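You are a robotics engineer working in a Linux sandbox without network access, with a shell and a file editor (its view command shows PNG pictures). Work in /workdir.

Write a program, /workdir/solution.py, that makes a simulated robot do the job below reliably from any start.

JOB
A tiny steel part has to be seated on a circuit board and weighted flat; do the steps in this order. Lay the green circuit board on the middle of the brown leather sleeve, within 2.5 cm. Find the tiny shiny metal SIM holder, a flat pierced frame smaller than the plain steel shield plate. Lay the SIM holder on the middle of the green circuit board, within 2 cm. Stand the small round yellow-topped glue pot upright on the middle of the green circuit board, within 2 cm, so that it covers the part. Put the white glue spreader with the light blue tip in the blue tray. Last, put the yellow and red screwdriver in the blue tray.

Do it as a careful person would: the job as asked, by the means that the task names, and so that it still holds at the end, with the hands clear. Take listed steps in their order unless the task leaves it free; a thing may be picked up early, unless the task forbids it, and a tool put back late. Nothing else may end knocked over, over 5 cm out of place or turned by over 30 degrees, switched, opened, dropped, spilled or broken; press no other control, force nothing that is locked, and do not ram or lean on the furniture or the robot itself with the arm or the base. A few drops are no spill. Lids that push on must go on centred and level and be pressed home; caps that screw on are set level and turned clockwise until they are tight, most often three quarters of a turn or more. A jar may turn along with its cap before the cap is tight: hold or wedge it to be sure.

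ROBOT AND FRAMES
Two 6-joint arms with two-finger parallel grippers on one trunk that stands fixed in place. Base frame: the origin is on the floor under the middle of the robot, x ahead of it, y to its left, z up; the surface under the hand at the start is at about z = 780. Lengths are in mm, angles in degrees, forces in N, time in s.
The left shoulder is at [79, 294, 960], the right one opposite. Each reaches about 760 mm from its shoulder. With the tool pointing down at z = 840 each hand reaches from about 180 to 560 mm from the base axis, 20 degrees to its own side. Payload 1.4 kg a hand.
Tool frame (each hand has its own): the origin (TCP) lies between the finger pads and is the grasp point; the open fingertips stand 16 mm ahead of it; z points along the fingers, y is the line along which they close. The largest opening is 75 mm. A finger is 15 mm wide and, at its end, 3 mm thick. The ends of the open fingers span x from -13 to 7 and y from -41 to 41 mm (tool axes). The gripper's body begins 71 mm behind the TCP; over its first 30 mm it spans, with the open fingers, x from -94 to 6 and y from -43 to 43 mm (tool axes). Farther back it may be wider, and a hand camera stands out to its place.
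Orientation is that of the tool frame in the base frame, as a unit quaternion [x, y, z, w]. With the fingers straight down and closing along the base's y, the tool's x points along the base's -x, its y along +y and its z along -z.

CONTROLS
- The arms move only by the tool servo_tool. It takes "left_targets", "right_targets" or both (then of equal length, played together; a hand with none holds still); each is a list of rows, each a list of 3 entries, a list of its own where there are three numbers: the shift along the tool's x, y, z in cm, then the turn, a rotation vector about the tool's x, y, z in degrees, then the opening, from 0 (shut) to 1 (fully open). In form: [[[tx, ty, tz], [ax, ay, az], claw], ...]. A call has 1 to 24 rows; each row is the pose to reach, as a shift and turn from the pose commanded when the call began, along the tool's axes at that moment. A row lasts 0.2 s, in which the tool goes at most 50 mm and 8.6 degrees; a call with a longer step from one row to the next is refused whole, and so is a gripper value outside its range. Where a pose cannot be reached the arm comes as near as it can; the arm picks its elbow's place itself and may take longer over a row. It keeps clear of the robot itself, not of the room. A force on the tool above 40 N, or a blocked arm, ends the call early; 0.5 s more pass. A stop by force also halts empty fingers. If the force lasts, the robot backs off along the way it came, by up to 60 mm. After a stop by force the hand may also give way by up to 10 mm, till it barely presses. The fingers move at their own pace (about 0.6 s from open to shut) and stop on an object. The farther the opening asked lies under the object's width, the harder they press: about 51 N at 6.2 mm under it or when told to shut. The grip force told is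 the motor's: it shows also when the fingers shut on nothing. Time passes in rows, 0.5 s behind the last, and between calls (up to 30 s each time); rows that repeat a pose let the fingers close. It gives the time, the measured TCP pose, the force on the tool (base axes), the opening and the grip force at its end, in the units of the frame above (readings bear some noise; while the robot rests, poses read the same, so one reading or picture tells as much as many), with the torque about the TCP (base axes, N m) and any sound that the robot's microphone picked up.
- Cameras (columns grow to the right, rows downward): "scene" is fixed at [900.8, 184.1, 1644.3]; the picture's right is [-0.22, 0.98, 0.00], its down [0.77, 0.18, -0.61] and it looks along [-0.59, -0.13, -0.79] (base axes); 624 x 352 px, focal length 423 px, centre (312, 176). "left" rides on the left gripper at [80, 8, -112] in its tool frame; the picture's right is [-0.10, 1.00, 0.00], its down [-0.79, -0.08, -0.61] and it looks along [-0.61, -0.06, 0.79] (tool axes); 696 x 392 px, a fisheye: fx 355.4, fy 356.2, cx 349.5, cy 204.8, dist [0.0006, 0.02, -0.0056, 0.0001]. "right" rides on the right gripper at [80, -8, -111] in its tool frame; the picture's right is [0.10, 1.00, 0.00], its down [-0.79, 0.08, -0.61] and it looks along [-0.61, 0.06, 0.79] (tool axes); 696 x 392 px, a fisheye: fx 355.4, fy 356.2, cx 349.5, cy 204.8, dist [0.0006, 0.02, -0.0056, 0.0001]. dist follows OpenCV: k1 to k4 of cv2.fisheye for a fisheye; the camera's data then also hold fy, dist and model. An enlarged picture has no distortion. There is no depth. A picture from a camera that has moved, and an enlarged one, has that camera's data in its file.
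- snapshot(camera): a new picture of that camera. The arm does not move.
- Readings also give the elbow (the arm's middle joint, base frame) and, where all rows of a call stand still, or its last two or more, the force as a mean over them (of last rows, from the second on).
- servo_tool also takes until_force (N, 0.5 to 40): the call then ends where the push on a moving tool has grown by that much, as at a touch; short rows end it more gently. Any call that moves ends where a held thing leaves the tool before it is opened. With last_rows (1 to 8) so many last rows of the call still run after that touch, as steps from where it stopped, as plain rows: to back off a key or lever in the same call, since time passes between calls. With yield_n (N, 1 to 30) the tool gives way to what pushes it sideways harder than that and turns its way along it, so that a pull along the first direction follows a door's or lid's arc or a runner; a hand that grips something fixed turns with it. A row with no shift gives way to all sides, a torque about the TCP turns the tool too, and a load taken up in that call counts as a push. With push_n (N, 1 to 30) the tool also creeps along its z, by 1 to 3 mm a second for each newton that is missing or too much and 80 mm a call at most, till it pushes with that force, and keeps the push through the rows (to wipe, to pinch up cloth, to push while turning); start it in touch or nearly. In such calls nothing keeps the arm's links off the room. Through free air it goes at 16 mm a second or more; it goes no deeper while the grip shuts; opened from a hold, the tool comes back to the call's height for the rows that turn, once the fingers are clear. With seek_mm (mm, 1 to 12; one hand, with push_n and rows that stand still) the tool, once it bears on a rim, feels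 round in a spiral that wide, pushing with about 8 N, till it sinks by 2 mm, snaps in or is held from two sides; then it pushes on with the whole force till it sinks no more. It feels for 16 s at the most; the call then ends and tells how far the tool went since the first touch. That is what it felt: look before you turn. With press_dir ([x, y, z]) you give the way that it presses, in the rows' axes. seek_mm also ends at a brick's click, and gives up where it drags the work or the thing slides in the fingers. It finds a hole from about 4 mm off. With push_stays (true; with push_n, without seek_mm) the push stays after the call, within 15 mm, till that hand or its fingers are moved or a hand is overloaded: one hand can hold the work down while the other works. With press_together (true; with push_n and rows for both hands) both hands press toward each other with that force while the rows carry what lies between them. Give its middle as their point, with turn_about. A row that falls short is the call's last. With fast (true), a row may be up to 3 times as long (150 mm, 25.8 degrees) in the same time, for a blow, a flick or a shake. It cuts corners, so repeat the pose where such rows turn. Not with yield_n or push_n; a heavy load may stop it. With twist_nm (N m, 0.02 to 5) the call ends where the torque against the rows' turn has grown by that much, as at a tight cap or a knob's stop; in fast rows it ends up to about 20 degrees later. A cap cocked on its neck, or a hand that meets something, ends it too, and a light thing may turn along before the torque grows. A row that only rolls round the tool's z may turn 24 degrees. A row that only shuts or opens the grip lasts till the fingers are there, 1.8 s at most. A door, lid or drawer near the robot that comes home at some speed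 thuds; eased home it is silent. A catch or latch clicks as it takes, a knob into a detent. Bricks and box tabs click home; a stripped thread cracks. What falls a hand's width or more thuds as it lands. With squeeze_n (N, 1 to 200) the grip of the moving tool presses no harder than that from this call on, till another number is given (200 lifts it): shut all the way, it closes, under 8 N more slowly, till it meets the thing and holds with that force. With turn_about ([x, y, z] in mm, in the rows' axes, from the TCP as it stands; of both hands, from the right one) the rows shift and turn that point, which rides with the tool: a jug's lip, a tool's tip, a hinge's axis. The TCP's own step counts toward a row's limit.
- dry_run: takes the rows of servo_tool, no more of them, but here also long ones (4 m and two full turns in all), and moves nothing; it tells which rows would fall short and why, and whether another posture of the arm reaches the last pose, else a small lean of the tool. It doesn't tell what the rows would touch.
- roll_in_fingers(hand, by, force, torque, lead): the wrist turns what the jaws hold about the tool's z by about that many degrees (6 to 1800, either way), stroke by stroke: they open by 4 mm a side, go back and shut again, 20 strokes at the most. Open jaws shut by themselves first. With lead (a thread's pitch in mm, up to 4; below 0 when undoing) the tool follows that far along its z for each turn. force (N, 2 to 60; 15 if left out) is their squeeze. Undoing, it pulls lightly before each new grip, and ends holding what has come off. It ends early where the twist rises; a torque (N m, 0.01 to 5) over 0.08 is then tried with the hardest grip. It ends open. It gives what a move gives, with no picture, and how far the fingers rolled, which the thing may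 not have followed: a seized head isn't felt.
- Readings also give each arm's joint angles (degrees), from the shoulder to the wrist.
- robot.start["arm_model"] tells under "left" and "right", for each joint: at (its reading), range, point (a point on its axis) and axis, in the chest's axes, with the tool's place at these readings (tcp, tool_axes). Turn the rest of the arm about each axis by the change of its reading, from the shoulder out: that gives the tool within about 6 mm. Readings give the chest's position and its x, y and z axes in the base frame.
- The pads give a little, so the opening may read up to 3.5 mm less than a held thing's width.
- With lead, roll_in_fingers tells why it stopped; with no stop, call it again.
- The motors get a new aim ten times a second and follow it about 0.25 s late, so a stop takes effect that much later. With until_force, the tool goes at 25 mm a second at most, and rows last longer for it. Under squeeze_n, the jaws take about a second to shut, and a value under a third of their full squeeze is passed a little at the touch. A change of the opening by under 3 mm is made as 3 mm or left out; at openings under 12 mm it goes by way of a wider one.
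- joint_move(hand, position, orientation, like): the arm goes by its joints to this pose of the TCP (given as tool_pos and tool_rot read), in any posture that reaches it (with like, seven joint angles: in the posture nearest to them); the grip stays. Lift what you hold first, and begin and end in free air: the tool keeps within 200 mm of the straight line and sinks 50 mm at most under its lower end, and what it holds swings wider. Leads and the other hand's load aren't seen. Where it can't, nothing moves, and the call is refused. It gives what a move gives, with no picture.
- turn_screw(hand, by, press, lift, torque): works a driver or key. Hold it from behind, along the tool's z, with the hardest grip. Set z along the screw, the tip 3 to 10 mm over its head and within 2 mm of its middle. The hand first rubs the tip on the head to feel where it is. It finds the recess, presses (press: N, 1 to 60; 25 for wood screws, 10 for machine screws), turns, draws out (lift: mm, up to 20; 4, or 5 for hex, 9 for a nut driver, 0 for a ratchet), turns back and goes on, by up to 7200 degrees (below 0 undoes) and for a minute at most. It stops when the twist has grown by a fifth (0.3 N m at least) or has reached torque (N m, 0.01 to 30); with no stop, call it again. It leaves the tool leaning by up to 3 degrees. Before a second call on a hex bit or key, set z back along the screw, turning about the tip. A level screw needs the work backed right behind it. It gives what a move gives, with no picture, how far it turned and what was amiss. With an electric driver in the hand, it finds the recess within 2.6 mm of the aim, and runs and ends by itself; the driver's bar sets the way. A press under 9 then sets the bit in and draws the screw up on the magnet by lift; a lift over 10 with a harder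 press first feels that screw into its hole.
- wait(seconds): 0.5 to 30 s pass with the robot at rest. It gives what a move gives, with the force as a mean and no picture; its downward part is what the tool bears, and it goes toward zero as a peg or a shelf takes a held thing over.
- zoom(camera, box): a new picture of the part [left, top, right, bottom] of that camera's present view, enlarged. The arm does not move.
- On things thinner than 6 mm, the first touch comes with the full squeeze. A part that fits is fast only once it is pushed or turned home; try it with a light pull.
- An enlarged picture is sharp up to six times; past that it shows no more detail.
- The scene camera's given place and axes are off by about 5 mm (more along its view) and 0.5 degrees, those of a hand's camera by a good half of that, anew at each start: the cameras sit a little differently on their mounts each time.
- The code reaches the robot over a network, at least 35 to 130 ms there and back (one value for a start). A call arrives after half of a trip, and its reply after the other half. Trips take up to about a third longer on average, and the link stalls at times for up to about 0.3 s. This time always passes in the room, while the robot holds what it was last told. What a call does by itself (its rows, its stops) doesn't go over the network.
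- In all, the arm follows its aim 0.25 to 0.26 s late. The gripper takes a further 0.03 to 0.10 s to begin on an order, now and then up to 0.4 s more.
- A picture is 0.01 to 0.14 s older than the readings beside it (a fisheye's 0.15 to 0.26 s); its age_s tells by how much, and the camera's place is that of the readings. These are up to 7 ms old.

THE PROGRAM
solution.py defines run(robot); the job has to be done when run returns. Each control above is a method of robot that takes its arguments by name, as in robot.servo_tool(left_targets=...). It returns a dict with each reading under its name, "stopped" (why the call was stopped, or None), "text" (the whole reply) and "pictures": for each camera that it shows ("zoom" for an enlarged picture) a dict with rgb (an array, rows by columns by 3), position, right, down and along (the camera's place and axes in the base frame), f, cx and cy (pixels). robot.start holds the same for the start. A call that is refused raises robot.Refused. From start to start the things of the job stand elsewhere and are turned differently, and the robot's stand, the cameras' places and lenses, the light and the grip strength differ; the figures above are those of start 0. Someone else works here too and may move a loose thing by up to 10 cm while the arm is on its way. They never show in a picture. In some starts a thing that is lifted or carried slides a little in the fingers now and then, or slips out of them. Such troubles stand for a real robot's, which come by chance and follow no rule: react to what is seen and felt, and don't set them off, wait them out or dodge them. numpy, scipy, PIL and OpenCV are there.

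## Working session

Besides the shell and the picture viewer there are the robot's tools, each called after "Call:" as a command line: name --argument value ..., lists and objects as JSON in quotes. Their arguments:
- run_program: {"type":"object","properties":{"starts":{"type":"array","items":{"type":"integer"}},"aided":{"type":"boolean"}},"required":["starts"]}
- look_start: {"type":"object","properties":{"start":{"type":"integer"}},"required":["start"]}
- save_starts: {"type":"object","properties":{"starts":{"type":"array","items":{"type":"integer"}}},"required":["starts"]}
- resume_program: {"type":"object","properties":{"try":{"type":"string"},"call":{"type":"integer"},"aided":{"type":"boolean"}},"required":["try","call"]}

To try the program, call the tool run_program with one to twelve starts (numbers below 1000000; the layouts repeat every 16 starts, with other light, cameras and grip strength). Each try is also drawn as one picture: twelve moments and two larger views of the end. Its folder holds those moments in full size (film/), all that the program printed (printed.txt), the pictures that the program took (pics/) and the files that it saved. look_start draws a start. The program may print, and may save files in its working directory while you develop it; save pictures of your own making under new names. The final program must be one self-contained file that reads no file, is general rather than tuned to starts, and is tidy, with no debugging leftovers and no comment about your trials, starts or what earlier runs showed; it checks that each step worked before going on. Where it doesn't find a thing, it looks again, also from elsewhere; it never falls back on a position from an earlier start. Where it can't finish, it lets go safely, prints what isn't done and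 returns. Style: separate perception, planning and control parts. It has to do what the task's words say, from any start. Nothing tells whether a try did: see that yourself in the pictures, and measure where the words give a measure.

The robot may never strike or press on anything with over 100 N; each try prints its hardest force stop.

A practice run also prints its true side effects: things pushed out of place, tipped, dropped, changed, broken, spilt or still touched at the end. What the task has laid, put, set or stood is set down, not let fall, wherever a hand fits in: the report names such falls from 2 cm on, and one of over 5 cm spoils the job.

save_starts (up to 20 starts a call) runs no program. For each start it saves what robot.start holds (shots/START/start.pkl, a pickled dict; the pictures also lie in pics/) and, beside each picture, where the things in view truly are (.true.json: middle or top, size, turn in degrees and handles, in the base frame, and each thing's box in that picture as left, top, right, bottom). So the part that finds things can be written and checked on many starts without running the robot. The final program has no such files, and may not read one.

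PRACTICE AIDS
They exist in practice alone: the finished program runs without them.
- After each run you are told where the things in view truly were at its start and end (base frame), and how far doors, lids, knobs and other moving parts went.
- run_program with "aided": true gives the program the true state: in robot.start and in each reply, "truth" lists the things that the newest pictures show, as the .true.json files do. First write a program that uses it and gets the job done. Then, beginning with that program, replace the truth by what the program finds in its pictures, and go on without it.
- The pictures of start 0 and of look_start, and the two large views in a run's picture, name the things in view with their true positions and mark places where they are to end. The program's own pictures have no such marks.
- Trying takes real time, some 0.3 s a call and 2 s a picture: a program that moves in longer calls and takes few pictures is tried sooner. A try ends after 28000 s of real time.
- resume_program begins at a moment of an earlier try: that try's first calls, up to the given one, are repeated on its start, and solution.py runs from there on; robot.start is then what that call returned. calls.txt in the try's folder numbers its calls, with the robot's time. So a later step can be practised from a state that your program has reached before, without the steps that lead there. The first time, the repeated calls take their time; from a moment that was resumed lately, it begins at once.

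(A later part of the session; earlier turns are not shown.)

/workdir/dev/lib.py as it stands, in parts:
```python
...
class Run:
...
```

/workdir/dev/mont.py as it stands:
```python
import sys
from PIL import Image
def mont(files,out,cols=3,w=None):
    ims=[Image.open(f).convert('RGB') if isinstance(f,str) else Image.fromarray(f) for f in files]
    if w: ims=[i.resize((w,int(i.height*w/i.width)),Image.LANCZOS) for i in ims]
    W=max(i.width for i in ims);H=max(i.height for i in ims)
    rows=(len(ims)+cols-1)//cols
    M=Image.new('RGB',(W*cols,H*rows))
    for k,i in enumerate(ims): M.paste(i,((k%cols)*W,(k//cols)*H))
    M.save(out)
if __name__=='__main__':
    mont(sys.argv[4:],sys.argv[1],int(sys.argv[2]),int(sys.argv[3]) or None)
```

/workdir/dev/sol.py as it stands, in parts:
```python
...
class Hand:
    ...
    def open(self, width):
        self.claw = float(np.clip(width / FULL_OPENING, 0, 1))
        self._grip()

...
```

```bash
cd /workdir; cat dev/parts/40_things.py dev/parts/45_eyes.py dev/parts/47_bench.py
```

```text
# ======================================================================================
# Perception: finding the things
# ======================================================================================

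def soft(value, low, high):
    """-1 at or below low, +1 at or above high."""
    return np.clip(2 * (value - low) / (high - low) - 1, -1, 1)


def roughness(top):
    """Slope of the brightness in its weaker direction: high on the plaid, low on plain things."""
    level = np.log(blur(top.rgb.mean(-1), 1.0 / top.step) + 15.0)
    along_x, along_y = np.gradient(level, top.step)
    slope = along_x + 1j * along_y
    slope /= np.maximum(np.abs(slope) / 0.04, 1)
    total, real, imaginary = (blur(part, 5.0 / top.step)
                              for part in (np.abs(slope) ** 2, (slope ** 2).real, (slope ** 2).imag))
    return np.sqrt(np.maximum(total - np.hypot(real, imaginary), 0) / 2)


def cue(top, name):
    """How much each cell of a top view looks like the named surface, from -1 to 1."""
    r, g, b = np.moveaxis(blur(top.rgb, 0.5), -1, 0)
    light = (r + g + b) / 3
    blue = (b - r) / (b + r + 20)
    green = (g - np.maximum(r, b)) / (g + 20)
    looks = {
        "not blue": lambda: [soft(-blue, -0.22, -0.08)],
        "grey": lambda: [soft(-blue, -0.22, -0.08), soft(blue, -0.22, -0.1), soft(-green, -0.14, -0.04)],
        "green": lambda: [soft(green, -0.04, 0.12)],
        "yellow": lambda: [soft((g - b) / (g + 20), 0.1, 0.3), soft(g / (r + 10), 0.4, 0.6),
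                           soft(r / (g + 10), 0.8, 0.95)],
        "red": lambda: [soft((r - np.maximum(g, b)) / (r + 20), 0.25, 0.45)],
        "brown": lambda: [soft(-blue, -0.06, 0.08), soft(-light, -150, -100)],
        "dark": lambda: [soft(-light, -130, -80), soft(-blue, -0.25, -0.12)],
        "white": lambda: [soft(-blue, -0.16, -0.05), soft(light, 70, 130)],
        "pale blue": lambda: [soft(blue, 0.05, 0.18), soft(g, 70, 120)],
        "plain blue": lambda: [soft(blue, 0.1, 0.22), soft(-roughness(top), -0.010, -0.004)],
    }
    name, _, glaring = name.partition(" or ")
    likeness = np.min(looks[name](), axis=0)
    if glaring:
        likeness = np.maximum(likeness, 0.8 * soft(np.minimum(np.minimum(r, g), b), 120, 190) - 0.2)
    return likeness.astype(np.float32) * top.valid


def box(x0, x1, y0, y1, z=0.0):
    return [[x0, y0, z], [x1, y0, z], [x1, y1, z], [x0, y1, z], [x0, y0, z]]


def circle(radius, z=0.0):
    return [radius * heading(a) + UP * z for a in np.linspace(0, 2 * np.pi, 25)]


def filled(x0, x1, y0, y1, spacing):
    return [[[x0, y, 0.0], [x1, y, 0.0]] for y in np.linspace(y0, y1, int((y1 - y0) / spacing) + 1)]


class Shape:
    """What a thing looks like from above: lines in its own frame along which a cue should hold.

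    Its x runs along its length. It is matched on the plane that lies `level` above its foot,
    first on cells of `step`; `period` is the turn after which it looks the same. The lines of
    a round thing turn about its axis to face the camera.
    """

    def __init__(self, name, size, level, step, period, accept, lines, round_=False):
        self.name, self.size, self.level = name, np.array(size, float), level
        self.step, self.period, self.accept, self.round = step, period, accept, round_
        self.probes = []
        total = sum(abs(weight) for _, weight, _ in lines)
        for look, weight, paths in lines:
            points, directions = map(np.vstack, zip(*(along_path(p, 0.7 * step) for p in paths)))
            normals = -(directions[:, 0] + 1j * directions[:, 1]) ** 2
            self.probes.append((look, points, weight / total / len(points), normals))
        self.radius = max(np.linalg.norm(points[:, :2], axis=1).max() for _, points, _, _ in self.probes)

    def layers(self, top):
        layers = {look: cue(top, look)[..., None] for look in {p[0] for p in self.probes} - {"edge"}}
        layers["edge"] = edge_field(top.rgb, 0.2) * morph(top.valid, cv2.MORPH_ERODE, 3)[..., None]
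        return layers

    def laid(self, top, centre, yaw):
        """For each probe: its cue, its points on the top view's plane, and their weights."""
        axes = yaw_turn(yaw)
        if self.round:
            axes[:, 1] = unit(np.cross(top.eye - centre, axes[:, 0]))
        for look, points, weight, normals in self.probes:
            spots = slide(points @ axes.T + centre, top.eye, top.z)
            edges = weight * normals * np.exp(2j * yaw)
            weights = np.stack([edges.real, edges.imag], 1) if look == "edge" else np.full((len(spots), 1), weight)
            yield look, spots, weights


SIM_FRAME = [box(-15, 16, -7.1, 7.1), [[4.7, -7, 0], [4.7, 7, 0]], [[-16, -8, 0], [-16, 8, 0]],
             *filled(-14, -7, -5, 5, 2.5)]
SIM_EDGES = [box(-17, 17, -8, 8), box(-5.7, 3.2, -6.2, 6.2), box(6.3, 15.3, -6.2, 6.2)]
SIM_HOLES = filled(-4.2, 1.8, -4.5, 4.5, 2) + filled(7.8, 13.8, -4.5, 4.5, 2)
BOARD_CANS = [box(-26.5, -4.2, -14.7, 15.9, 1), box(0, 16, 2.7, 16.8, 1)]

SLEEVE = Shape("sleeve", (150, 78, 5), 4.5, 3.0, np.pi, 0.5, [
    ("brown", 3, filled(-69, 69, -33, 33, 11) + [box(-71, 71, -35, 35)]),
    ("brown", -2, [box(-82, 82, -46, 46)]), ("edge", 1.5, [box(-75, 75, -39, 39)])])
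BOARD = Shape("circuit board", (58, 38, 3), 1.0, 1.5, 2 * np.pi, 0.4, [
    ("green or glare", 2, [box(-27.8, 27.8, -17, 18), [[-2, -16, 0], [-2, 16, 0]], *filled(-1, 26, -15, 0, 5)]),
    ("green", -1, [box(-33, 33, -23, 23)]), ("green", -0.7, filled(-23, -8, -11, 12, 5) + filled(3, 13, 6, 14, 4)),
    ("edge", 2, [box(-29, 29, -19, 19)]), ("edge", 1, BOARD_CANS)])
SIM = Shape("SIM holder", (34, 16, 2), 1.0, 0.7, 2 * np.pi, 0.3, [
    ("grey", 1.2, SIM_FRAME), ("grey", -0.6, SIM_HOLES),
    ("grey", -0.6, [box(-20, 20, -10.5, 10.5)]), ("edge", 4, SIM_EDGES)])
POT = Shape("glue pot", (42, 42, 13), 12.5, 1.5, 0.0, 0.55, [
    ("yellow or glare", 2, [circle(6), circle(12), circle(16.5)]), ("yellow", -1, [circle(21), circle(24)]),
    ("dark", 1.5, [circle(20)]), ("edge", 2, [circle(18.6), circle(21.1)])])
SPREADER = Shape("glue spreader", (108, 18, 13), 9.0, 1.5, 2 * np.pi, 0.5, [
    ("white", 3, filled(-51, 32, -3.5, 3.5, 3.5)), ("pale blue", 1, filled(40, 50, -5, 5, 5)),
    ("white", -0.6, filled(40, 50, -5, 5, 5)), ("white", -1.6, [box(-62, 42, -13, 13)]),
    ("edge", 1, [box(-54, 36, -6, 6)]), ("edge", 1.5, [box(36, 54, -9.3, 9.3)])])
SCREWDRIVER = Shape("screwdriver", (148, 21, 21), 10.5, 1.5, 2 * np.pi, 0.5, [
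    ("yellow", 2, filled(-12, 26, -7.5, 7.5, 2.5)), ("red", 2, filled(41, 68, -8, 8, 2.5)),
    ("yellow", -1, [box(-22, 48, -14, 14)]), ("red", -1, [box(20, 82, -14, 14)]),
    ("edge", 0.8, [[[-12, y, 0], [66, y, 0]] for y in (-10.7, 10.7)])], round_=True)
TRAY_FLOOR, TRAY_WALL = 3.0, 7.0
TRAY = Shape("tray", (200, 260, 40), 40.0, 3.0, np.pi, 0.3, [
    ("plain blue", 2, [box(-90, 90, -120, 120), box(-76, 76, -106, 106), box(-62, 62, -92, 92, -20)]),
    ("edge", 2.5, [box(-99, 99, -129, 129)]), ("edge", 1, [box(-96, 96, -126, 126, -38)])])


@dataclass
class Thing:
    """A thing as found: its middle on the matching plane, its turn, and where it was seen from."""
    shape: Shape
    centre: np.ndarray
    yaw: float
    score: float = 0.0
    eye: np.ndarray = field(default_factory=lambda: UP * 1e6)

    @property
    def foot(self):
        return self.centre[2] - self.shape.level

    @property
    def top(self):
        return self.foot + self.shape.size[2]

    @property
    def pose(self):
        return Pose(self.centre, yaw_turn(self.yaw))

    def at(self, pose):
        return replace(self, centre=pose.p, yaw=np.arctan2(pose.R[1, 0], pose.R[0, 0]))

    def corners(self, pad):
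        """Points that span its body, grown sideways by pad."""
        x, y = self.shape.size[:2] / 2 + pad
        outline = np.array(box(-x, x, -y, y) if self.shape.period else circle(x))
        return self.pose.apply(np.vstack([outline + UP * (z - self.centre[2]) for z in (self.foot, self.top)]))

    def distance(self, points):
        """Level distance of points from its outline; negative inside."""
        local = self.pose.inverse().apply(points)[..., :2]
        if self.shape.period == 0:
            return np.linalg.norm(local, axis=-1) - self.shape.size[0] / 2
        beyond = np.abs(local) - self.shape.size[:2] / 2
        return np.linalg.norm(np.maximum(beyond, 0), axis=-1) + np.minimum(beyond.max(-1), 0)


def find(shape, views, low, high, allowed):
    """The best match of a shape on the table, between low and high where allowed, or None."""
    guesses = coarse_matches(shape, views, low, high, TABLE_Z + shape.level, allowed=allowed)
    return accepted([refine(guess, views, 0.7) for guess in guesses])


def find_near(expected, views, radius, turn_by=np.pi):
    """The thing within radius of where it is expected, even if much of it is hidden, or None."""
    centre = expected.centre
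    guesses = coarse_matches(expected.shape, views, centre - radius, centre + radius, centre[2],
                             (expected.yaw, turn_by))
    if radius > 30:
        return accepted([refine(guess, views, 0.6) for guess in guesses])
    return accepted([refine(guess, views, 0.3, centre) for guess in [expected] + guesses[:2]])


def accepted(things):
    best = max(things, key=lambda thing: thing.score, default=None)
    return best if best and best.score > best.shape.accept else None


def coarse_matches(shape, views, low, high, z, yaws=None, allowed=None):
    """The few places and turns at which a shape fits best, on coarse cells."""
    margin = shape.radius + 3 * shape.step + (70 if shape is TRAY else 4)
    top = TopView(views, low[:2] - margin, high[:2] + margin, shape.step, z)
    if not top.valid.any():
        return []
    half = int(margin / shape.step) - 1
    layers = shape.layers(top)
    names = sorted(layers)
    stack = np.dstack([layers[name] for name in names])
    first = dict(zip(names, np.cumsum([0] + [layers[name].shape[2] for name in names])))
    middle = top.world(np.array(top.shape) / 2)
    count = max(1, int(shape.period * shape.radius / (2.6 * shape.step)))
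    turns = np.arange(count) * shape.period / count
    if yaws is not None and count > 1:
        turns = turns[np.abs(wrap(turns - yaws[0], shape.period)) <= yaws[1] + shape.period / count]
    best = best_turn = None
    for yaw in turns:
        template = np.zeros((2 * half + 1, 2 * half + 1, stack.shape[2]), np.float32)
        for look, spots, weights in shape.laid(top, middle, yaw):
            cells = np.clip(np.round((spots - middle)[:, :2] / top.step).astype(int) + half, 0, 2 * half)
            np.add.at(template[..., first[look]:first[look] + weights.shape[1]], tuple(cells.T), weights)
        score = cv2.matchTemplate(stack, template, cv2.TM_CCORR)
        if best is None:
            best, best_turn = score, np.full(score.shape, yaw)
        best_turn[score > best] = yaw
        best = np.maximum(best, score)
    peaks = np.argwhere(best == ndimage.maximum_filter(best, size=max(3, int(0.5 * shape.radius / top.step))))
    if allowed is not None:
        peaks = peaks[allowed(top.world(peaks + half))]
    peaks = sorted(peaks, key=lambda cell: -best[tuple(cell)])[:4]
    return [Thing(shape, top.world(cell + half), best_turn[tuple(cell)]) for cell in peaks
            if best[tuple(cell)] > 0.6 * best[tuple(peaks[0])] > 0]


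def refine(thing, views, least_shown, anchor=None):
    """Climb to the best fit nearby, on finer cells.

    Each cue is judged by its part that shows, down to the share least_shown. Where the picture
    leaves the place open, it stays at the anchor.
    """
    shape = thing.shape
    top = TopView.around(views, thing.centre, 1.5 * shape.radius + 8, shape.step / 2.2, thing.centre[2])
    layers, valid = shape.layers(top), top.valid.astype(np.float32)
    shifts = np.array(list(itertools.product((0, -1, 1), (0, -1, 1), (0,))), float)
    centre, yaw, score = thing.centre, thing.yaw, 0.0
    for stride in shape.step * np.array([1, 1, 1, 0.5, 0.5, 0.5, 0.25, 0.25, 0.12, 0.12]):
        turns = yaw + np.array([0, -1, 1] if shape.period else [0]) * 1.3 * stride / shape.radius
        scores = np.zeros((len(turns), len(shifts)))
        for row, angle in zip(scores, turns):
            for look, spots, weights in shape.laid(top, centre, angle):
                spots = spots + stride * shifts[:, None]
                fit = sum(top.sample(layers[look][..., k], spots) @ weights[:, k] for k in range(weights.shape[1]))
                row += fit / np.maximum(top.sample(valid, spots).mean(axis=1), least_shown)
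        if anchor is not None:
            scores -= 0.003 * np.linalg.norm(centre + stride * shifts - anchor, axis=1)
        i, j = np.unravel_index(np.argmax(scores), scores.shape)
        centre, yaw, score = centre + stride * shifts[j], turns[i], scores[i, j]
    return Thing(shape, centre, wrap(yaw), float(score), top.eye)


# ======================================================================================
# Perception: taking pictures of the bench
# ======================================================================================

BENCH_LOW, BENCH_HIGH = np.array([180.0, -560.0]), np.array([840.0, 600.0])
GRID_STEP = 2.0
TALLEST = 76.0


def bench_cells(points):
    """Indices of points on the bench grid."""
    inside = np.clip(points[:, :2], BENCH_LOW, BENCH_HIGH - GRID_STEP)
    return tuple(np.round((inside - BENCH_LOW) / GRID_STEP).astype(int).T)


def bench_grid(step=GRID_STEP):
    x, y = np.mgrid[BENCH_LOW[0]:BENCH_HIGH[0]:step, BENCH_LOW[1]:BENCH_HIGH[1]:step]
    return np.stack([x, y, np.full(x.shape, TABLE_Z)], axis=-1)


def snapshot(robot, camera):
    view = View(robot.snapshot(camera=camera)["pictures"][camera])
    view.gains = colour_gains(view.rgb)
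    return view


def enlarged(robot, camera, whole, low, high):
    size = whole.rgb.shape[1::-1]
    box_ = [float(v) for v in (*np.clip(low, 0, size), *np.clip(high, 0, size))]
    view = View(robot.zoom(camera=camera, box=box_)["pictures"]["zoom"]).placed(whole.pose)
    view.gains = whole.gains
    return view


def scene_mosaic(robot):
    """The bench in the scene camera's sharpest enlargements."""
    whole = snapshot(robot, "scene")
    tile = np.array(whole.rgb.shape[1::-1]) / 6
    spots = bench_grid(10.0).reshape(-1, 3)
    tiles, counts = np.unique(whole.project(spots[whole.shows(spots, 1.0)]) // tile, axis=0, return_counts=True)
    return [enlarged(robot, "scene", whole, index * tile, (index + 1) * tile) for index in tiles[counts > 3]]


class HandCamera:
    """A hand's camera: it tells where the tool truly is and finds things from close by."""

    def __init__(self, robot, name, reading):
        self.robot, self.name = robot, name
        self.view = View(robot.start["pictures"][name])
        self.mount = reading.inverse() @ self.view.pose
        self.mount_fitted = False
        self.width = FULL_OPENING

    def fit(self, width):
        """Measure the camera's place on the tool; the fingers must be open and empty."""
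        tips = np.vstack([finger_points(FINGER_OUTLINE, side, width) for side in (-1, 1)])
        pixels = self.view.pixels(self.mount.inverse().apply(tips))
        view = enlarged(self.robot, self.name, self.view, pixels.min(0) - 45, pixels.max(0) + 45)
        mount = fit_mount(view, self.mount, width)
        if mount is not None:
            self.mount, self.mount_fitted = mount, True

    def look(self, cloth, tool, width, rough):
        """Take a picture; gives the tool's true pose, or None where too little cloth shows."""
        self.width = width
        view = snapshot(self.robot, self.name)
        view.hidden = gripper_mask(view, self.mount, width, 1.5)
        pose = cloth.locate(view, tool @ self.mount, rough)
        self.view = view.placed(pose or tool @ self.mount)
        return pose and pose @ self.mount.inverse()

    def close_up(self, point, radius):
        """The last picture, or an enlargement if a part of it holds all that is wanted."""
        half = radius * self.view.focal[0] / np.linalg.norm(point - self.view.pose.p)
        if half > 170 or not self.view.shows(point):
            return self.view
        pixel = self.view.project(point)
        view = enlarged(self.robot, self.name, self.view, pixel - half, pixel + half)
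        view.hidden = gripper_mask(view, self.mount, self.width, 0.5)
        return view

    def see(self, expected, radius, turn_by=np.pi, cover=()):
        """The thing as found within radius of where it is expected, or None."""
        view = self.close_up(expected.centre, radius + expected.shape.radius + 4)
        return find_near(expected, [covered(view, cover)], radius, turn_by)


def covered(view, things):
    """The view with what those things hide left out."""
    view = copy.copy(view)
    view.hidden = np.zeros(view.rgb.shape[:2], np.uint8) if view.hidden is None else view.hidden.copy()
    for thing in things:
        pixels = np.clip(view.project(thing.corners(1.0)), -30000, 30000).astype(np.int32)
        cv2.fillConvexPoly(view.hidden, cv2.convexHull(pixels), 1)
    return view


def sight_crossing(a, b):
    """Where the lines of sight to two sightings of one thing come nearest to each other."""
    rays = np.stack([unit(a.centre - a.eye), -unit(b.centre - b.eye)], axis=1)
    lengths = np.linalg.lstsq(rays, b.eye - a.eye, rcond=None)[0]
    return b.eye - rays[:, 1] * lengths[1]


class TableChart:
    """Where the scene camera sees bare cloth, and where the table begins."""

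    def __init__(self, views):
        self.top = TopView(views, BENCH_LOW - 90, BENCH_HIGH + 90, GRID_STEP, TABLE_Z)
        self.bare = morph(cloth_mask(self.top) & (roughness(self.top) > 0.005), cv2.MORPH_OPEN, 3)
        hull = self._painted(np.zeros(self.top.shape, np.uint8), np.argwhere(self.bare))
        self.before_edge = (np.cumsum(hull, axis=0) < 3) & hull.any(axis=0)

    @staticmethod
    def _painted(mask, cells):
        if len(cells):
            cv2.fillConvexPoly(mask, cv2.convexHull(cells[:, ::-1].astype(np.int32)), 1)
        return mask

    def on_table(self, points):
        return self.top.sample(self.before_edge, points, 1.0) < 0.5

    def clutter(self, things):
        """On the bench grid: how high whatever is neither cloth nor one of the things can be.

        It cannot reach higher than where the line of sight passes over it to bare cloth again.
        """
        top = self.top
        free = (self.bare | self.before_edge).astype(np.uint8)
        for thing in things:
            self._painted(free, top.cell(slide(thing.corners(8.0), top.eye, TABLE_Z)))
        free = morph(morph(free, cv2.MORPH_CLOSE, 5), cv2.MORPH_DILATE, 1)
        spots = bench_grid()
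        heights = np.full(spots.shape[:2], TALLEST, np.float32)
        for height in np.arange(TALLEST, -1, -4.0):
            heights[top.sample(free, slide(spots + UP * height, top.eye, TABLE_Z)) > 0.5] = height
        return heights


def tray_contents(views, tray):
    """On the bench grid: where something lies on the tray's floor."""
    step = GRID_STEP
    spots = bench_grid() + UP * (TRAY_FLOOR + 3)
    top = TopView.around(views, tray.centre, TRAY.radius, step, spots[0, 0, 2])
    other = top.valid & (cue(top, "not blue") > 0)
    other = morph(morph(other, cv2.MORPH_OPEN, 2 / step), cv2.MORPH_CLOSE, 8 / step)
    in_sight = tray.distance(slide(spots, top.eye, tray.centre[2])) < -8
    return (top.sample(other, spots) > 0.5) & (tray.distance(spots) < -12) & in_sight


# ======================================================================================
# Perception: what is where
# ======================================================================================

SHAPES = (TRAY, SLEEVE, BOARD, SIM, POT, SPREADER, SCREWDRIVER)


class Bench:
    """The latest sighting of each thing of the job, and maps of the rest."""

    def __init__(self, robot):
        self.robot = robot
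        self.things = {}
        self.shown = set()
        self.unconfirmed = []
        self.views = self.cloth = self.table = self.clutter = self.contents = None

    def survey(self):
        """Look with the scene camera; things that it does not show keep their last sighting."""
        self.views = scene_mosaic(self.robot)
        self.cloth, self.table = ClothMap(self.views), TableChart(self.views)
        self.shown = set()
        for shape in SHAPES:
            if self.clutter is None:
                self._enter(self.search(shape, self.views, BENCH_LOW, BENCH_HIGH))
            elif shape in self.things and not self._ruled_out(shape, self.things[shape].centre):
                self._enter(self._near_last(shape))
        self._chart()

    def confirm(self, shape):
        """Whether the latest survey shows the thing, at its last place or anywhere else."""
        if shape not in self.shown:
            self._enter(self.search(shape, self.views, BENCH_LOW, BENCH_HIGH))
            self._chart()
        return shape in self.shown

    def _enter(self, thing):
        if thing is not None:
            self.things[thing.shape] = thing
            self.shown.add(thing.shape)

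    def _chart(self):
        self.clutter = self.table.clutter(self.things.values())
        self.contents = np.zeros(self.clutter.shape, bool)
        if TRAY in self.things:
            self.contents = tray_contents(self.views, self.things[TRAY])

    def search(self, shape, views, low, high):
        """The thing anywhere in a part of the bench."""
        thing = find(shape, views, low, high, lambda spots: self.table.on_table(spots + [10, 0, 0])
                     & (views is not self.views or ~self._ruled_out(shape, spots)))
        return thing and self.rested(thing)

    def _ruled_out(self, shape, spots):
        """Whether a closer look has twice failed to find the thing at those spots."""
        misses = [np.linalg.norm((spots - miss.centre)[..., :2], axis=-1) < 15
                  for miss in self.unconfirmed if miss.shape is shape]
        return np.sum(misses, axis=0) >= 2

    def _near_last(self, shape):
        last = self.things[shape]
        views = [view for view in self.views if view.shows(last.centre, -400)]
        views = [covered(view, self.lying_on(last)) for view in views]
        return find_near(last, views, 20.0, 0.5) if views else None

    def lying_on(self, base):
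        return [thing for thing in self.things.values()
                if thing.foot > base.foot + 1 and base.distance(thing.centre) < 0]

    def rested(self, thing):
        """A sighting moved along its line of sight onto whatever known thing lies beneath."""
        foot = TABLE_Z
        for shape in SHAPES[:SHAPES.index(thing.shape)]:
            base = self.things.get(shape)
            if base and base.distance(thing.centre) < 0:
                foot = max(foot, base.foot + TRAY_FLOOR if shape is TRAY else base.top)
        return replace(thing, centre=slide(thing.centre, thing.eye, foot + thing.shape.level))

    def others(self, shape):
        return [thing for thing in self.things.values() if thing.shape is not shape]
```

```bash
cd /workdir; cat dev/lib.py dev/devlog.py dev/ed.py; ls runs/010_start14 | head; wc -l runs/010_start14/trace.txt
```

```text
import sys,pickle,json,glob,os,time;sys.path.insert(0,'/workdir/dev')
from sol import *; import sol
from mont import mont
np.set_printoptions(precision=1,suppress=True,linewidth=200)
SH={s.name:s for s in SHAPES}
class Run:
    def __init__(s,tag):
        s.dir=glob.glob(f'/workdir/runs/{tag}' if '_' in tag else f'/workdir/runs/{tag}_*')[0];s.calls,s.finds=pickle.load(open(s.dir+'/log.pkl','rb'))
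        fs=sorted([f for f in glob.glob(s.dir+'/pics/*.png') if not os.path.basename(f).startswith('000')],key=lambda f:int(os.path.basename(f).split('_')[0]))
        s.pc=[c for c in s.calls if c[1] in('zoom','snapshot')];assert len(fs)==len(s.pc),(len(fs),len(s.pc))
        s.file={c[0]:f for c,f in zip(s.pc,fs)};s.call={c[0]:c for c in s.calls}
    def pic(s,n):
        n=max(k for k in s.file if k<=n);f=s.file[n];p=json.load(open(f[:-3]+'json'));p['rgb']=cv2.imread(f)[...,::-1].copy();return p
    def snap(s,n): return max(c[0] for c in s.pc if c[0]<=n and c[1]=='snapshot')
    def view(s,f,whole=False):
        v=View(s.pic(s.snap(f['n']) if whole else f['n'])).placed(Pose(*f['pose']));v.gains=f['gains']
        v.hidden=gripper_mask(v,Pose(*f['mount']),f['width'],1.5 if v.dist is not None else .5)
        return covered(v,[Thing(SH[a],b,c) for a,b,c in f['cover']])
    def at(s,n): return [f for f in s.finds if f['n']==n]
    def mosaics(s):
        out=[]
        for c in s.pc:
            if c[2]['camera']=='scene':
                if c[1]=='snapshot': out.append([c[0]])
                else: out[-1].append(c[0])
        return out
    def mosaic(s,k=0):
        m=s.mosaics()[k];w=View(s.pic(m[0]));g=colour_gains(w.rgb);vs=[View(s.pic(n)).placed(w.pose) for n in m[1:]]
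        for v in vs: v.gains=g
        return vs
def shown(v,t=None):
    im=np.clip(v.rgb*v.gains,0,255).astype(np.uint8)
    if v.hidden is not None: cv2.drawContours(im,cv2.findContours(v.hidden,cv2.RETR_LIST,cv2.CHAIN_APPROX_NONE)[0],-1,(255,0,255),1)
    if t is not None:
        x,y=t.shape.size[:2]/2;o=np.array(box(-x,x,-y,y) if t.shape.period else circle(x))
        cv2.polylines(im,[v.project(t.pose.apply(along_path(o,3)[0])).clip(-5000,5000).astype(np.int32)],True,(0,255,0),1)
    return im
if __name__=='__main__':
    # lib.py run cols width n n n...
    r=Run(sys.argv[1]);ims=[]
    for n in map(int,sys.argv[4:]):
        f=r.at(n)
        if f: f=f[-1];ims.append(shown(r.view(f),f['found'] and Thing(SH[f['shape']],*f['found'])))
        else: ims.append(r.pic(n)['rgb'])
    mont(ims,'/tmp/a.png',int(sys.argv[2]),int(sys.argv[3]) or None)
"""tracing wrapper: runs sol.run with logs in trace.txt and log.pkl (no pictures; see pics/)"""
import sys,time,pickle,traceback,numpy as np
import sol
np.set_printoptions(precision=1,suppress=True,linewidth=200)
NAMES={'brown leather phone sleeve':sol.SLEEVE,'green circuit board':sol.BOARD,'sim holder':sol.SIM,'screen glue pot':sol.POT,'glue spreader':sol.SPREADER,'yellow and red screwdriver':sol.SCREWDRIVER,'parts tray':sol.TRAY}
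class R:
    def __init__(s,r): s._r=r;s.start=r.start;s.Refused=r.Refused;s.n=0;s.truth={};s.last=r.start;s.log=[]
    def __getattr__(s,n):
        f=getattr(s._r,n)
        def g(**k):
            s.n+=1;r=f(**k)
            for t in r.get('truth',[]):
                if t['name'] in NAMES and 'centre' in t: s.truth[NAMES[t['name']]]=t
            if 'time' in r: s.last=r
            s.log.append((s.n,n,k,{a:b for a,b in r.items() if a not in('pictures','text')}))
            return r
        return g
def nm(sh): return sh.name.split()[-1][:6]
def run(robot,main=None):
    r=R(robot);out=open('trace.txt','w');t0=time.time();finds=[]
    def log(*a): print('%d %.0fs/%.0f'%(r.n,r.last['time'],time.time()-t0),*a,file=out,flush=True)
    def th(t):
        if t is None: return 'None'
        s='%s %s y%.0f s%.2f'%(nm(t.shape),t.centre,np.degrees(t.yaw),t.score);x=r.truth.get(t.shape)
        if x: s+=' T%s y%.0f t%s'%(np.array(x['centre']).astype(int),x['yaw']+90*(t.shape is sol.SIM),x.get('tilt'))
        return s
    def hs(h): return 'p%s lag%s F%s w%.1f f%.1f'%(h.pose.p,h.reading.p-h.command.p,np.array(r.last[h.name+'_contact_force']).round().astype(int),h.width,r.last[h.name+'_grip_force'])
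    def wrap(o,name,after):
        f=getattr(o,name)
        def g(*a,**k):
            n0=r.n
            try: x=f(*a,**k)
            except Exception as e: log(name,'!!',repr(e)[:150]);raise
            s=after(x,r.n-n0,*a,**k)
            if s: log(name,s)
            return x
        setattr(o,name,g)
    def err(h,g): d,w=g.gap(h.pose);return 'err%s %s'%(d,np.degrees(w))
    H=sol.Hand;J=sol.Job
    wrap(H,'settle',lambda x,n,h,g,*a,**k:'%d %s lag%s'%(n,err(h,g),h.reading.p-h.command.p))
    wrap(H,'lower',lambda x,n,h,g,*a,**k:'%d %s %s'%(n,err(h,g),hs(h)))
    for m in('withdraw','travel','shut'): wrap(H,m,lambda x,n,h,*a,**k:'%d %s'%(n,hs(h)))
    wrap(H,'look',lambda x,n,h,*a:'%s %s d%s E%s'%(h.name,h.sure,h.arm.shift,np.degrees(sol.turn_vector(h.arm.twist))))
    def see(x,n,c,e,*a,**k):
        finds.append(dict(n=r.n,hand=c.name,pose=(c.view.pose.p,c.view.pose.R),mount=(c.mount.p,c.mount.R),width=c.width,gains=c.view.gains,shape=e.shape.name,centre=e.centre,yaw=e.yaw,args=a[:2],cover=[(t.shape.name,t.centre,t.yaw) for t in (a[2] if len(a)>2 else ())],found=x and (x.centre,x.yaw,x.score)))
        return 'r%.0f %s'%(a[0],th(x))+(' d%s'%(x.centre-e.centre) if x else ' '+nm(e.shape))
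    wrap(sol.HandCamera,'see',see)
    wrap(sol.HandCamera,'fit',lambda x,n,c,w:'%s %s %s'%(c.name,c.mount_fitted,c.mount.p))
    wrap(sol.Bench,'survey',lambda x,n,b:' '.join('%s %.2f'%(nm(s),b.things[s].score if s in b.shown else -1) for s in sol.SHAPES))
    wrap(sol.Bench,'confirm',lambda x,n,b,s:'%s %s'%(x,th(b.things.get(s))))
    def pl(p):
        z=p.grasp.hold.R[:,2];return '%s cost %.0f relay %s tilt %.0f spin %.0f w%.0f place %s'%(p.arm.name,p.cost,p.relay,np.degrees(np.arccos(-z[2])),np.degrees(p.grasp.spin),p.grasp.width,p.place.p)
    wrap(J,'plan',lambda x,n,*a:pl(x))
    wrap(J,'triangulate',lambda x,n,j,s:th(j.things[s]))
    wrap(J,'do',lambda x,n,j,s:'======== %s %s'%(s.words,x))
    try: (main or sol.run)(r)
    except Exception: log(traceback.format_exc());print(traceback.format_exc()[-700:])
    finally: pickle.dump((r.log,finds),open('log.pkl','wb'))
def edit(p,*pairs):
    p='/workdir/dev/parts/'+p;s=open(p).read()
    for a,b in pairs:
        if isinstance(a,tuple):
            i=s.index(a[0]);j=s.index(a[1],i+1) if a[1] else len(s);s=s[:i]+b+s[j:]
        else:
            assert a in s,(p,a)
            s=s.replace(a,b)
    open(p,'w').write(s)
calls.txt
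film
film.png
log.pkl
pics
printed.txt
solution.py
trace.txt
189 runs/010_start14/trace.txt
```

```bash
cd /workdir; sed -n 40,110p runs/010_start14/trace.txt | cut -c1-210
```

```text
109 106s/211 look right True d[14.  -2.9 -0.3] E[-0.  -1.6  2.1]
110 106s/212 see r16 holder [479.2 -77.5 781. ] y116 s0.65 T[468 -76 781] y116 t0 d[ 0.2 -0.1  0. ]
110 106s/212 plan right cost 40 relay False tilt 0 spin 0 w20 place [486.9  37.4 789. ]
114 112s/217 settle 3 err[-1.9 -0.2 -1.9] [-0.1  0.3  0.3] lag[-0.  -1.6  1.5]
116 113s/219 look right True d[14.3 -3.7 -0.4] E[-0.  -1.4  2.3]
117 113s/221 see r16 holder [479.1 -77.4 781. ] y116 s0.67 T[468 -76 781] y116 t0 d[-0.1  0.1  0. ]
120 117s/224 settle 3 err[ 0.4  0.4 -1. ] [ 0.1 -0.2  0. ] lag[ 3.  -0.   4.6]
127 124s/232 lower 7 err[ 0.1  0.4 -2.8] [ 0.   0.1 -0.1] p[486.3 -91.4 795.8] lag[ 2.9  0.7 11.8] F[1 0 4] w35.0 f0.0
129 125s/234 look right True d[14.1 -4.1  0. ] E[-0.  -1.4  2.2]
130 125s/235 see r16 holder [479.1 -77.4 781. ] y116 s0.64 T[468 -76 781] y116 t0 d[ 0. -0.  0.]
132 129s/241 shut 2 p[485.3 -92.2 796. ] lag[ 2.1  0.3 11.6] F[4 0 4] w19.5 f4.2
139 136s/260 withdraw 7 p[481.9 -93.8 815.6] lag[-3.6 -2.3 -8.9] F[-5 -3 -2] w19.5 f3.9
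141 144s/275 travel 2 p[454.6  59.2 838.8] lag[ 1.4 -1.4  4.8] F[-4 -6  0] w19.5 f4.5
143 145s/279 look right True d[11.6 -6.2 -1. ] E[0.1 1.1 2.1]
144 145s/280 see r16 board [486.6  37.1 786. ] y146 s0.83 T[476  38 786] y145 t0 d[-0.4 -0.4  0. ]
145 147s/283 settle !! Setback('the hand does not follow its command')
147 149s/287 travel 2 p[451.8  57.8 834.6] lag[ 43.1 102.5   8.6] F[2 1 0] w19.5 f4.4
148 152s/294 settle !! Setback('the hand does not follow its command')
153 159s/301 withdraw 4 p[461.7 -39.8 852. ] lag[89.3 95.5  5.9] F[ 0  1 -2] w33.5 f0.0
154 161s/303 travel 1 p[ 530.3 -189.5  928.7] lag[298.7 236.6 -50.3] F[3 1 2] w74.5 f0.0
179 163s/314 survey tray 0.51 sleeve 0.94 board 0.82 holder 0.34 pot 0.90 spread 0.77 screwd 0.96
179 163s/314 confirm True holder [480.4 -57.1 781. ] y136 s0.34 T[461 -49 781] y-45 t0
179 163s/314 confirm True board [486.9  37.4 786. ] y146 s0.82 T[476  38 786] y145 t0
179 163s/314 plan right cost 51 relay False tilt 0 spin 0 w20 place [486.9  37.4 789. ]
180 171s/321 travel 1 p[493.1 -67.  869.4] lag[1.2 1.3 6.8] F[-1  0  0] w74.5 f0.1
182 172s/323 look right True d[13.5 -1.4 -0.4] E[ 0.3 -1.4  2. ]
183 172s/324 see r16 holder [480.8 -56.9 781. ] y136 s0.41 T[461 -49 781] y-45 t0 d[0.3 0.1 0. ]
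183 172s/324 plan right cost 43 relay False tilt 0 spin 0 w20 place [486.9  37.4 789. ]
187 181s/332 settle 2 err[0.4 0.5 0.3] [ 0.1 -0.3  0. ] lag[1.2 1.4 6.1]
189 182s/334 look right True d[13.  -1.3 -0.5] E[ 0.3 -1.4  1.9]
190 182s/336 see r16 holder [480.7 -57.  781. ] y136 s0.40 T[461 -49 781] y-45 t0 d[-0. -0.  0.]
192 185s/338 settle 2 err[ 0.7  0.3 -1.1] [ 0.1 -0.1  0. ] lag[-0.   1.   2.8]
199 192s/345 lower 7 err[-0.9 -0.1 -2.5] [0.2 0.4 0. ] p[491.3 -68.2 796.1] lag[ 0.6  1.2 10.6] F[ 0 -1  3] w34.5 f0.1
201 193s/348 look right True d[13.  -1.5 -0.3] E[ 0.3 -1.4  1.9]
202 193s/349 see r16 holder [480.7 -57.1 781. ] y136 s0.41 T[461 -49 781] y-45 t0 d[ 0.  -0.1  0. ]
203 197s/352 shut 1 p[491.3 -68.1 796.2] lag[ 0.6  1.5 10.5] F[-1  0  3] w0.0 f9.3
211 205s/360 withdraw 7 p[497.9 -62.4 819.8] lag[ -3.2  -2.5 -11.2] F[ 0  0 -2] w30.0 f0.0
212 210s/363 travel 1 p[ 236.6 -421.5  979.7] lag[ 3.6 -0.1  0. ] F[ 4 -2  2] w75.0 f0.1
237 211s/373 survey tray 0.51 sleeve 0.94 board 0.82 holder 0.40 pot 0.90 spread 0.77 screwd 0.96
237 211s/373 confirm True holder [480.4 -57.1 781. ] y136 s0.40 T[461 -49 781] y-45 t0
237 211s/373 confirm True board [486.9  37.4 786. ] y146 s0.82 T[476  38 786] y145 t0
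237 211s/373 plan right cost 44 relay False tilt 0 spin 0 w20 place [486.9  37.4 789. ]
238 219s/378 travel 1 p[492.7 -69.1 869. ] lag[ 0.8 -0.9  6.4] F[0 0 2] w75.0 f0.0
240 220s/380 look right True d[13.8 -2.5 -0.6] E[ 0.4 -1.3  2. ]
241 220s/382 see r16 holder [480.8 -57.  781. ] y136 s0.41 T[461 -49 781] y-45 t0 d[0.3 0.1 0. ]
241 220s/382 plan right cost 45 relay False tilt 0 spin 0 w20 place [486.9  37.4 789. ]
244 228s/387 settle 2 err[-0.5  1.   0.9] [-0.   0.1 -0.1] lag[2.3 0.1 6.7]
246 229s/389 look right True d[14.  -3.2 -0.5] E[ 0.2 -1.4  2.1]
247 229s/390 see r16 holder [480.8 -57.  781. ] y136 s0.41 T[461 -49 781] y-45 t0 d[-0. -0.  0.]
248 231s/392 settle 1 err[0.4 0.8 1.9] [ 0.2 -0.3 -0.1] lag[2.7 0.8 7.2]
253 236s/395 lower 5 err[-0.4 -0.  -2.4] [-0.2  0.5  0.2] p[491.8 -68.2 796.2] lag[0.7 0.2 8.3] F[-6 -2  2] w36.0 f0.0
255 237s/398 look right True d[13.8 -3.  -0.2] E[ 0.3 -1.4  2.1]
256 237s/399 see r16 holder [480.7 -57.1 781. ] y136 s0.41 T[461 -49 781] y-45 t0 d[-0. -0.  0.]
257 241s/402 shut 1 p[492.7 -67.4 796.5] lag[1.8 0.8 8.3] F[3 3 3] w0.0 f11.0
265 250s/409 withdraw 7 p[494.8 -65.6 826.9] lag[-2.  -2.2 -7.8] F[-1  0 -1] w30.0 f0.0
266 254s/413 travel 1 p[ 237.2 -424.2  979.5] lag[ 3.4 -1.3 -0.3] F[ 2 -2  1] w75.0 f0.0
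291 255s/423 survey tray 0.51 sleeve 0.94 board 0.82 holder 0.40 pot 0.90 spread 0.77 screwd 0.96
291 255s/423 confirm True holder [480.4 -57.1 781. ] y135 s0.40 T[461 -49 781] y-45 t0
291 255s/423 confirm True board [486.9  37.5 786. ] y146 s0.82 T[476  38 786] y145 t0
291 255s/424 plan right cost 44 relay False tilt 0 spin 0 w20 place [486.9  37.5 789. ]
292 264s/429 travel 1 p[492.8 -69.  869.5] lag[ 1.1 -0.7  6.9] F[2 1 1] w75.0 f0.0
294 265s/431 look right True d[13.7 -2.  -0.5] E[ 0.3 -1.5  2. ]
295 265s/432 see r16 holder [480.8 -57.  781. ] y136 s0.41 T[461 -49 781] y-45 t0 d[0.4 0.1 0. ]
295 265s/433 plan right cost 44 relay False tilt 0 spin 0 w20 place [486.9  37.5 789. ]
298 272s/438 settle 2 err[-0.7  0.8 -1.5] [-0.1  0.4 -0. ] lag[1.3 1.2 4.7]
300 274s/440 look right True d[13.7 -2.4 -0.6] E[ 0.4 -1.4  2. ]
301 274s/441 see r16 holder [480.8 -57.  781. ] y136 s0.40 T[461 -49 781] y-45 t0 d[-0. -0.  0.]
302 276s/443 settle 1 err[-0.5 -0.4 -0.2] [ 0.   0.3 -0.1] lag[0.9 0.8 3.3]
309 282s/448 lower 7 err[ 1.4  0.3 -2.4] [ 0.1 -0.6  0.1] p[493.6 -67.8 796.2] lag[2.9 1.1 9.4] F[1 1 3] w36.0 f0.1
311 283s/450 look right True d[13.6 -2.3 -0.3] E[ 0.3 -1.3  2. ]
312 283s/452 see r16 holder [480.8 -57.  781. ] y136 s0.41 T[461 -49 781] y-45 t0 d[0.1 0.  0. ]
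```

```bash
cd /workdir; python - <<'E'
import sys;sys.path.insert(0,'dev')
from lib import *
r=Run('010_start14')
for n in range(140,156):
    c=r.call[n]
    k=c[2];rep=c[3]
    rows=k.get('right_targets')
    print(n,c[1],len(rows) if rows else '',np.array(rows[-1][0])*10 if rows else '',np.array(rows[-1][1]) if rows else '',rep.get('time'),rep.get('stopped'),rep.get('right_tool_pos'),rep.get('right_joint angles'))
print(open('runs/010_start14/calls.txt').read()[:300])
E
python dev/lib.py 010_start14 3 520 130 183 202; cat runs/010_start14/printed.txt | head
```

```text
140 servo_tool 24 [93.3 19.5 -5.3] [   3.    -0.8 -163.5] 141.5 None [445.3, 4.0, 837.0] [42.9, 63.0, 0.0, 41.4, 74.6, 90.6, -59.1]
141 servo_tool 8 [-60.7  -8.7  -2.3] [  0.3   0.6 -45.5] 143.6 None [440.5, 63.3, 838.8] [48.8, 66.6, 0.0, 34.1, 78.5, 91.1, -98.3]
142 wait    144.7 None [440.5, 63.4, 838.8] [48.8, 66.6, 0.0, 34.1, 78.5, 91.1, -98.3]
143 snapshot    None None None None
144 zoom    None None None None
145 servo_tool 20 [45.4  9.4 11.3] [   0.2   -0.4 -122.1] 146.9 None [439.5, 61.5, 825.1] [48.3, 62.0, 0.0, 46.1, 72.4, 91.3, -117.1]
146 servo_tool 24 [-77.1 -88.  -11.3] [  -1.1    1.8 -158.2] 148.0 None [440.3, 63.1, 834.0] [48.4, 62.1, 0.0, 44.0, 74.4, 91.4, -117.3]
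147 servo_tool 12 [-10.1  -9.7   7.8] [ -0.5  -0.5 -69. ] 148.8 None [440.2, 64.0, 835.6] [48.5, 62.0, 0.0, 43.7, 74.5, 91.6, -117.5]
148 servo_tool 15 [34.6 94.   9.6] [ 0.8 -2.3 26. ] 152.4 None [451.1, -35.1, 826.1] [39.1, 49.2, 0.0, 69.5, 61.6, 89.3, -101.6]
149 servo_tool 3 [0. 0. 0.] [0. 0. 0.] 154.6 None [450.7, -34.5, 825.8] [39.2, 49.3, 0.0, 69.5, 61.6, 89.4, -101.6]
150 servo_tool 2 [-0.3  0.  -4.4] [0. 0. 0.] 155.5 None [449.0, -36.9, 827.1] [39.1, 49.2, 0.0, 69.3, 62.6, 89.3, -101.4]
151 servo_tool 2 [-1.5 -2.  -3.3] [ 0.3 -0.1 -0.2] 156.5 None [449.8, -34.5, 831.1] [39.2, 49.0, 0.0, 68.7, 62.9, 89.1, -101.3]
152 servo_tool 2 [-0.1 -0.7 -5.8] [ 0.2  0.1 -0.2] 157.4 None [450.4, -34.1, 837.4] [39.2, 48.3, 0.0, 68.5, 63.3, 89.1, -101.4]
153 servo_tool 3 [ -0.7  -0.3 -16.7] [-0.1  0.1 -0.2] 158.6 None [450.1, -33.6, 853.0] [39.3, 47.6, 0.0, 66.3, 66.4, 89.2, -101.4]
154 servo_tool 23 [ 210.1  238.  -145.8] [  4.    1.6 140.3] 161.3 None [518.7, -183.3, 929.7] [19.1, 54.4, 0.0, 36.3, 86.8, 90.0, -64.0]
155 joint_move    162.9 None [221.1, -421.5, 980.1] [-35.2, -5.7, 0.0, 110.0, 75.8, 90.4, -7.0]
1 1.0 s joint_move
2 1.1 s zoom
3 2.7 s joint_move
4 2.8 s zoom
5 2.9 s snapshot
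6 3.0 s zoom
7 3.0 s zoom
8 3.1 s zoom
9 3.1 s zoom
10 3.2 s zoom
11 3.3 s zoom
12 3.3 s zoom
13 3.4 s zoom
14 3.4 s zoom
15 3.5 s zoom
16 3.6 s zoom
17 3.6 s zoom
18 3.7 s zoom
19 3.7 s zoom
20 3.8 s zoom
21 3.9 s zoom
done: lay the circuit board on the sleeve
lay the SIM holder on the circuit board: the hand does not follow its command
lay the SIM holder on the circuit board: the SIM holder is not held: the fingers are 0 mm apart
lay the SIM holder on the circuit board: the SIM holder is not held: the fingers are 0 mm apart
lay the SIM holder on the circuit board: the SIM holder is not held: the fingers are 0 mm apart
lay the SIM holder on the circuit board: the SIM holder is not held: the fingers are 0 mm apart
lay the SIM holder on the circuit board: the SIM holder is not held: the fingers are 0 mm apart
lay the SIM holder on the circuit board: the SIM holder is not held: the fingers are 0 mm apart
lay the SIM holder on the circuit board: the SIM holder is not held: the fingers are 0 mm apart
not done: lay the SIM holder on the circuit board
```

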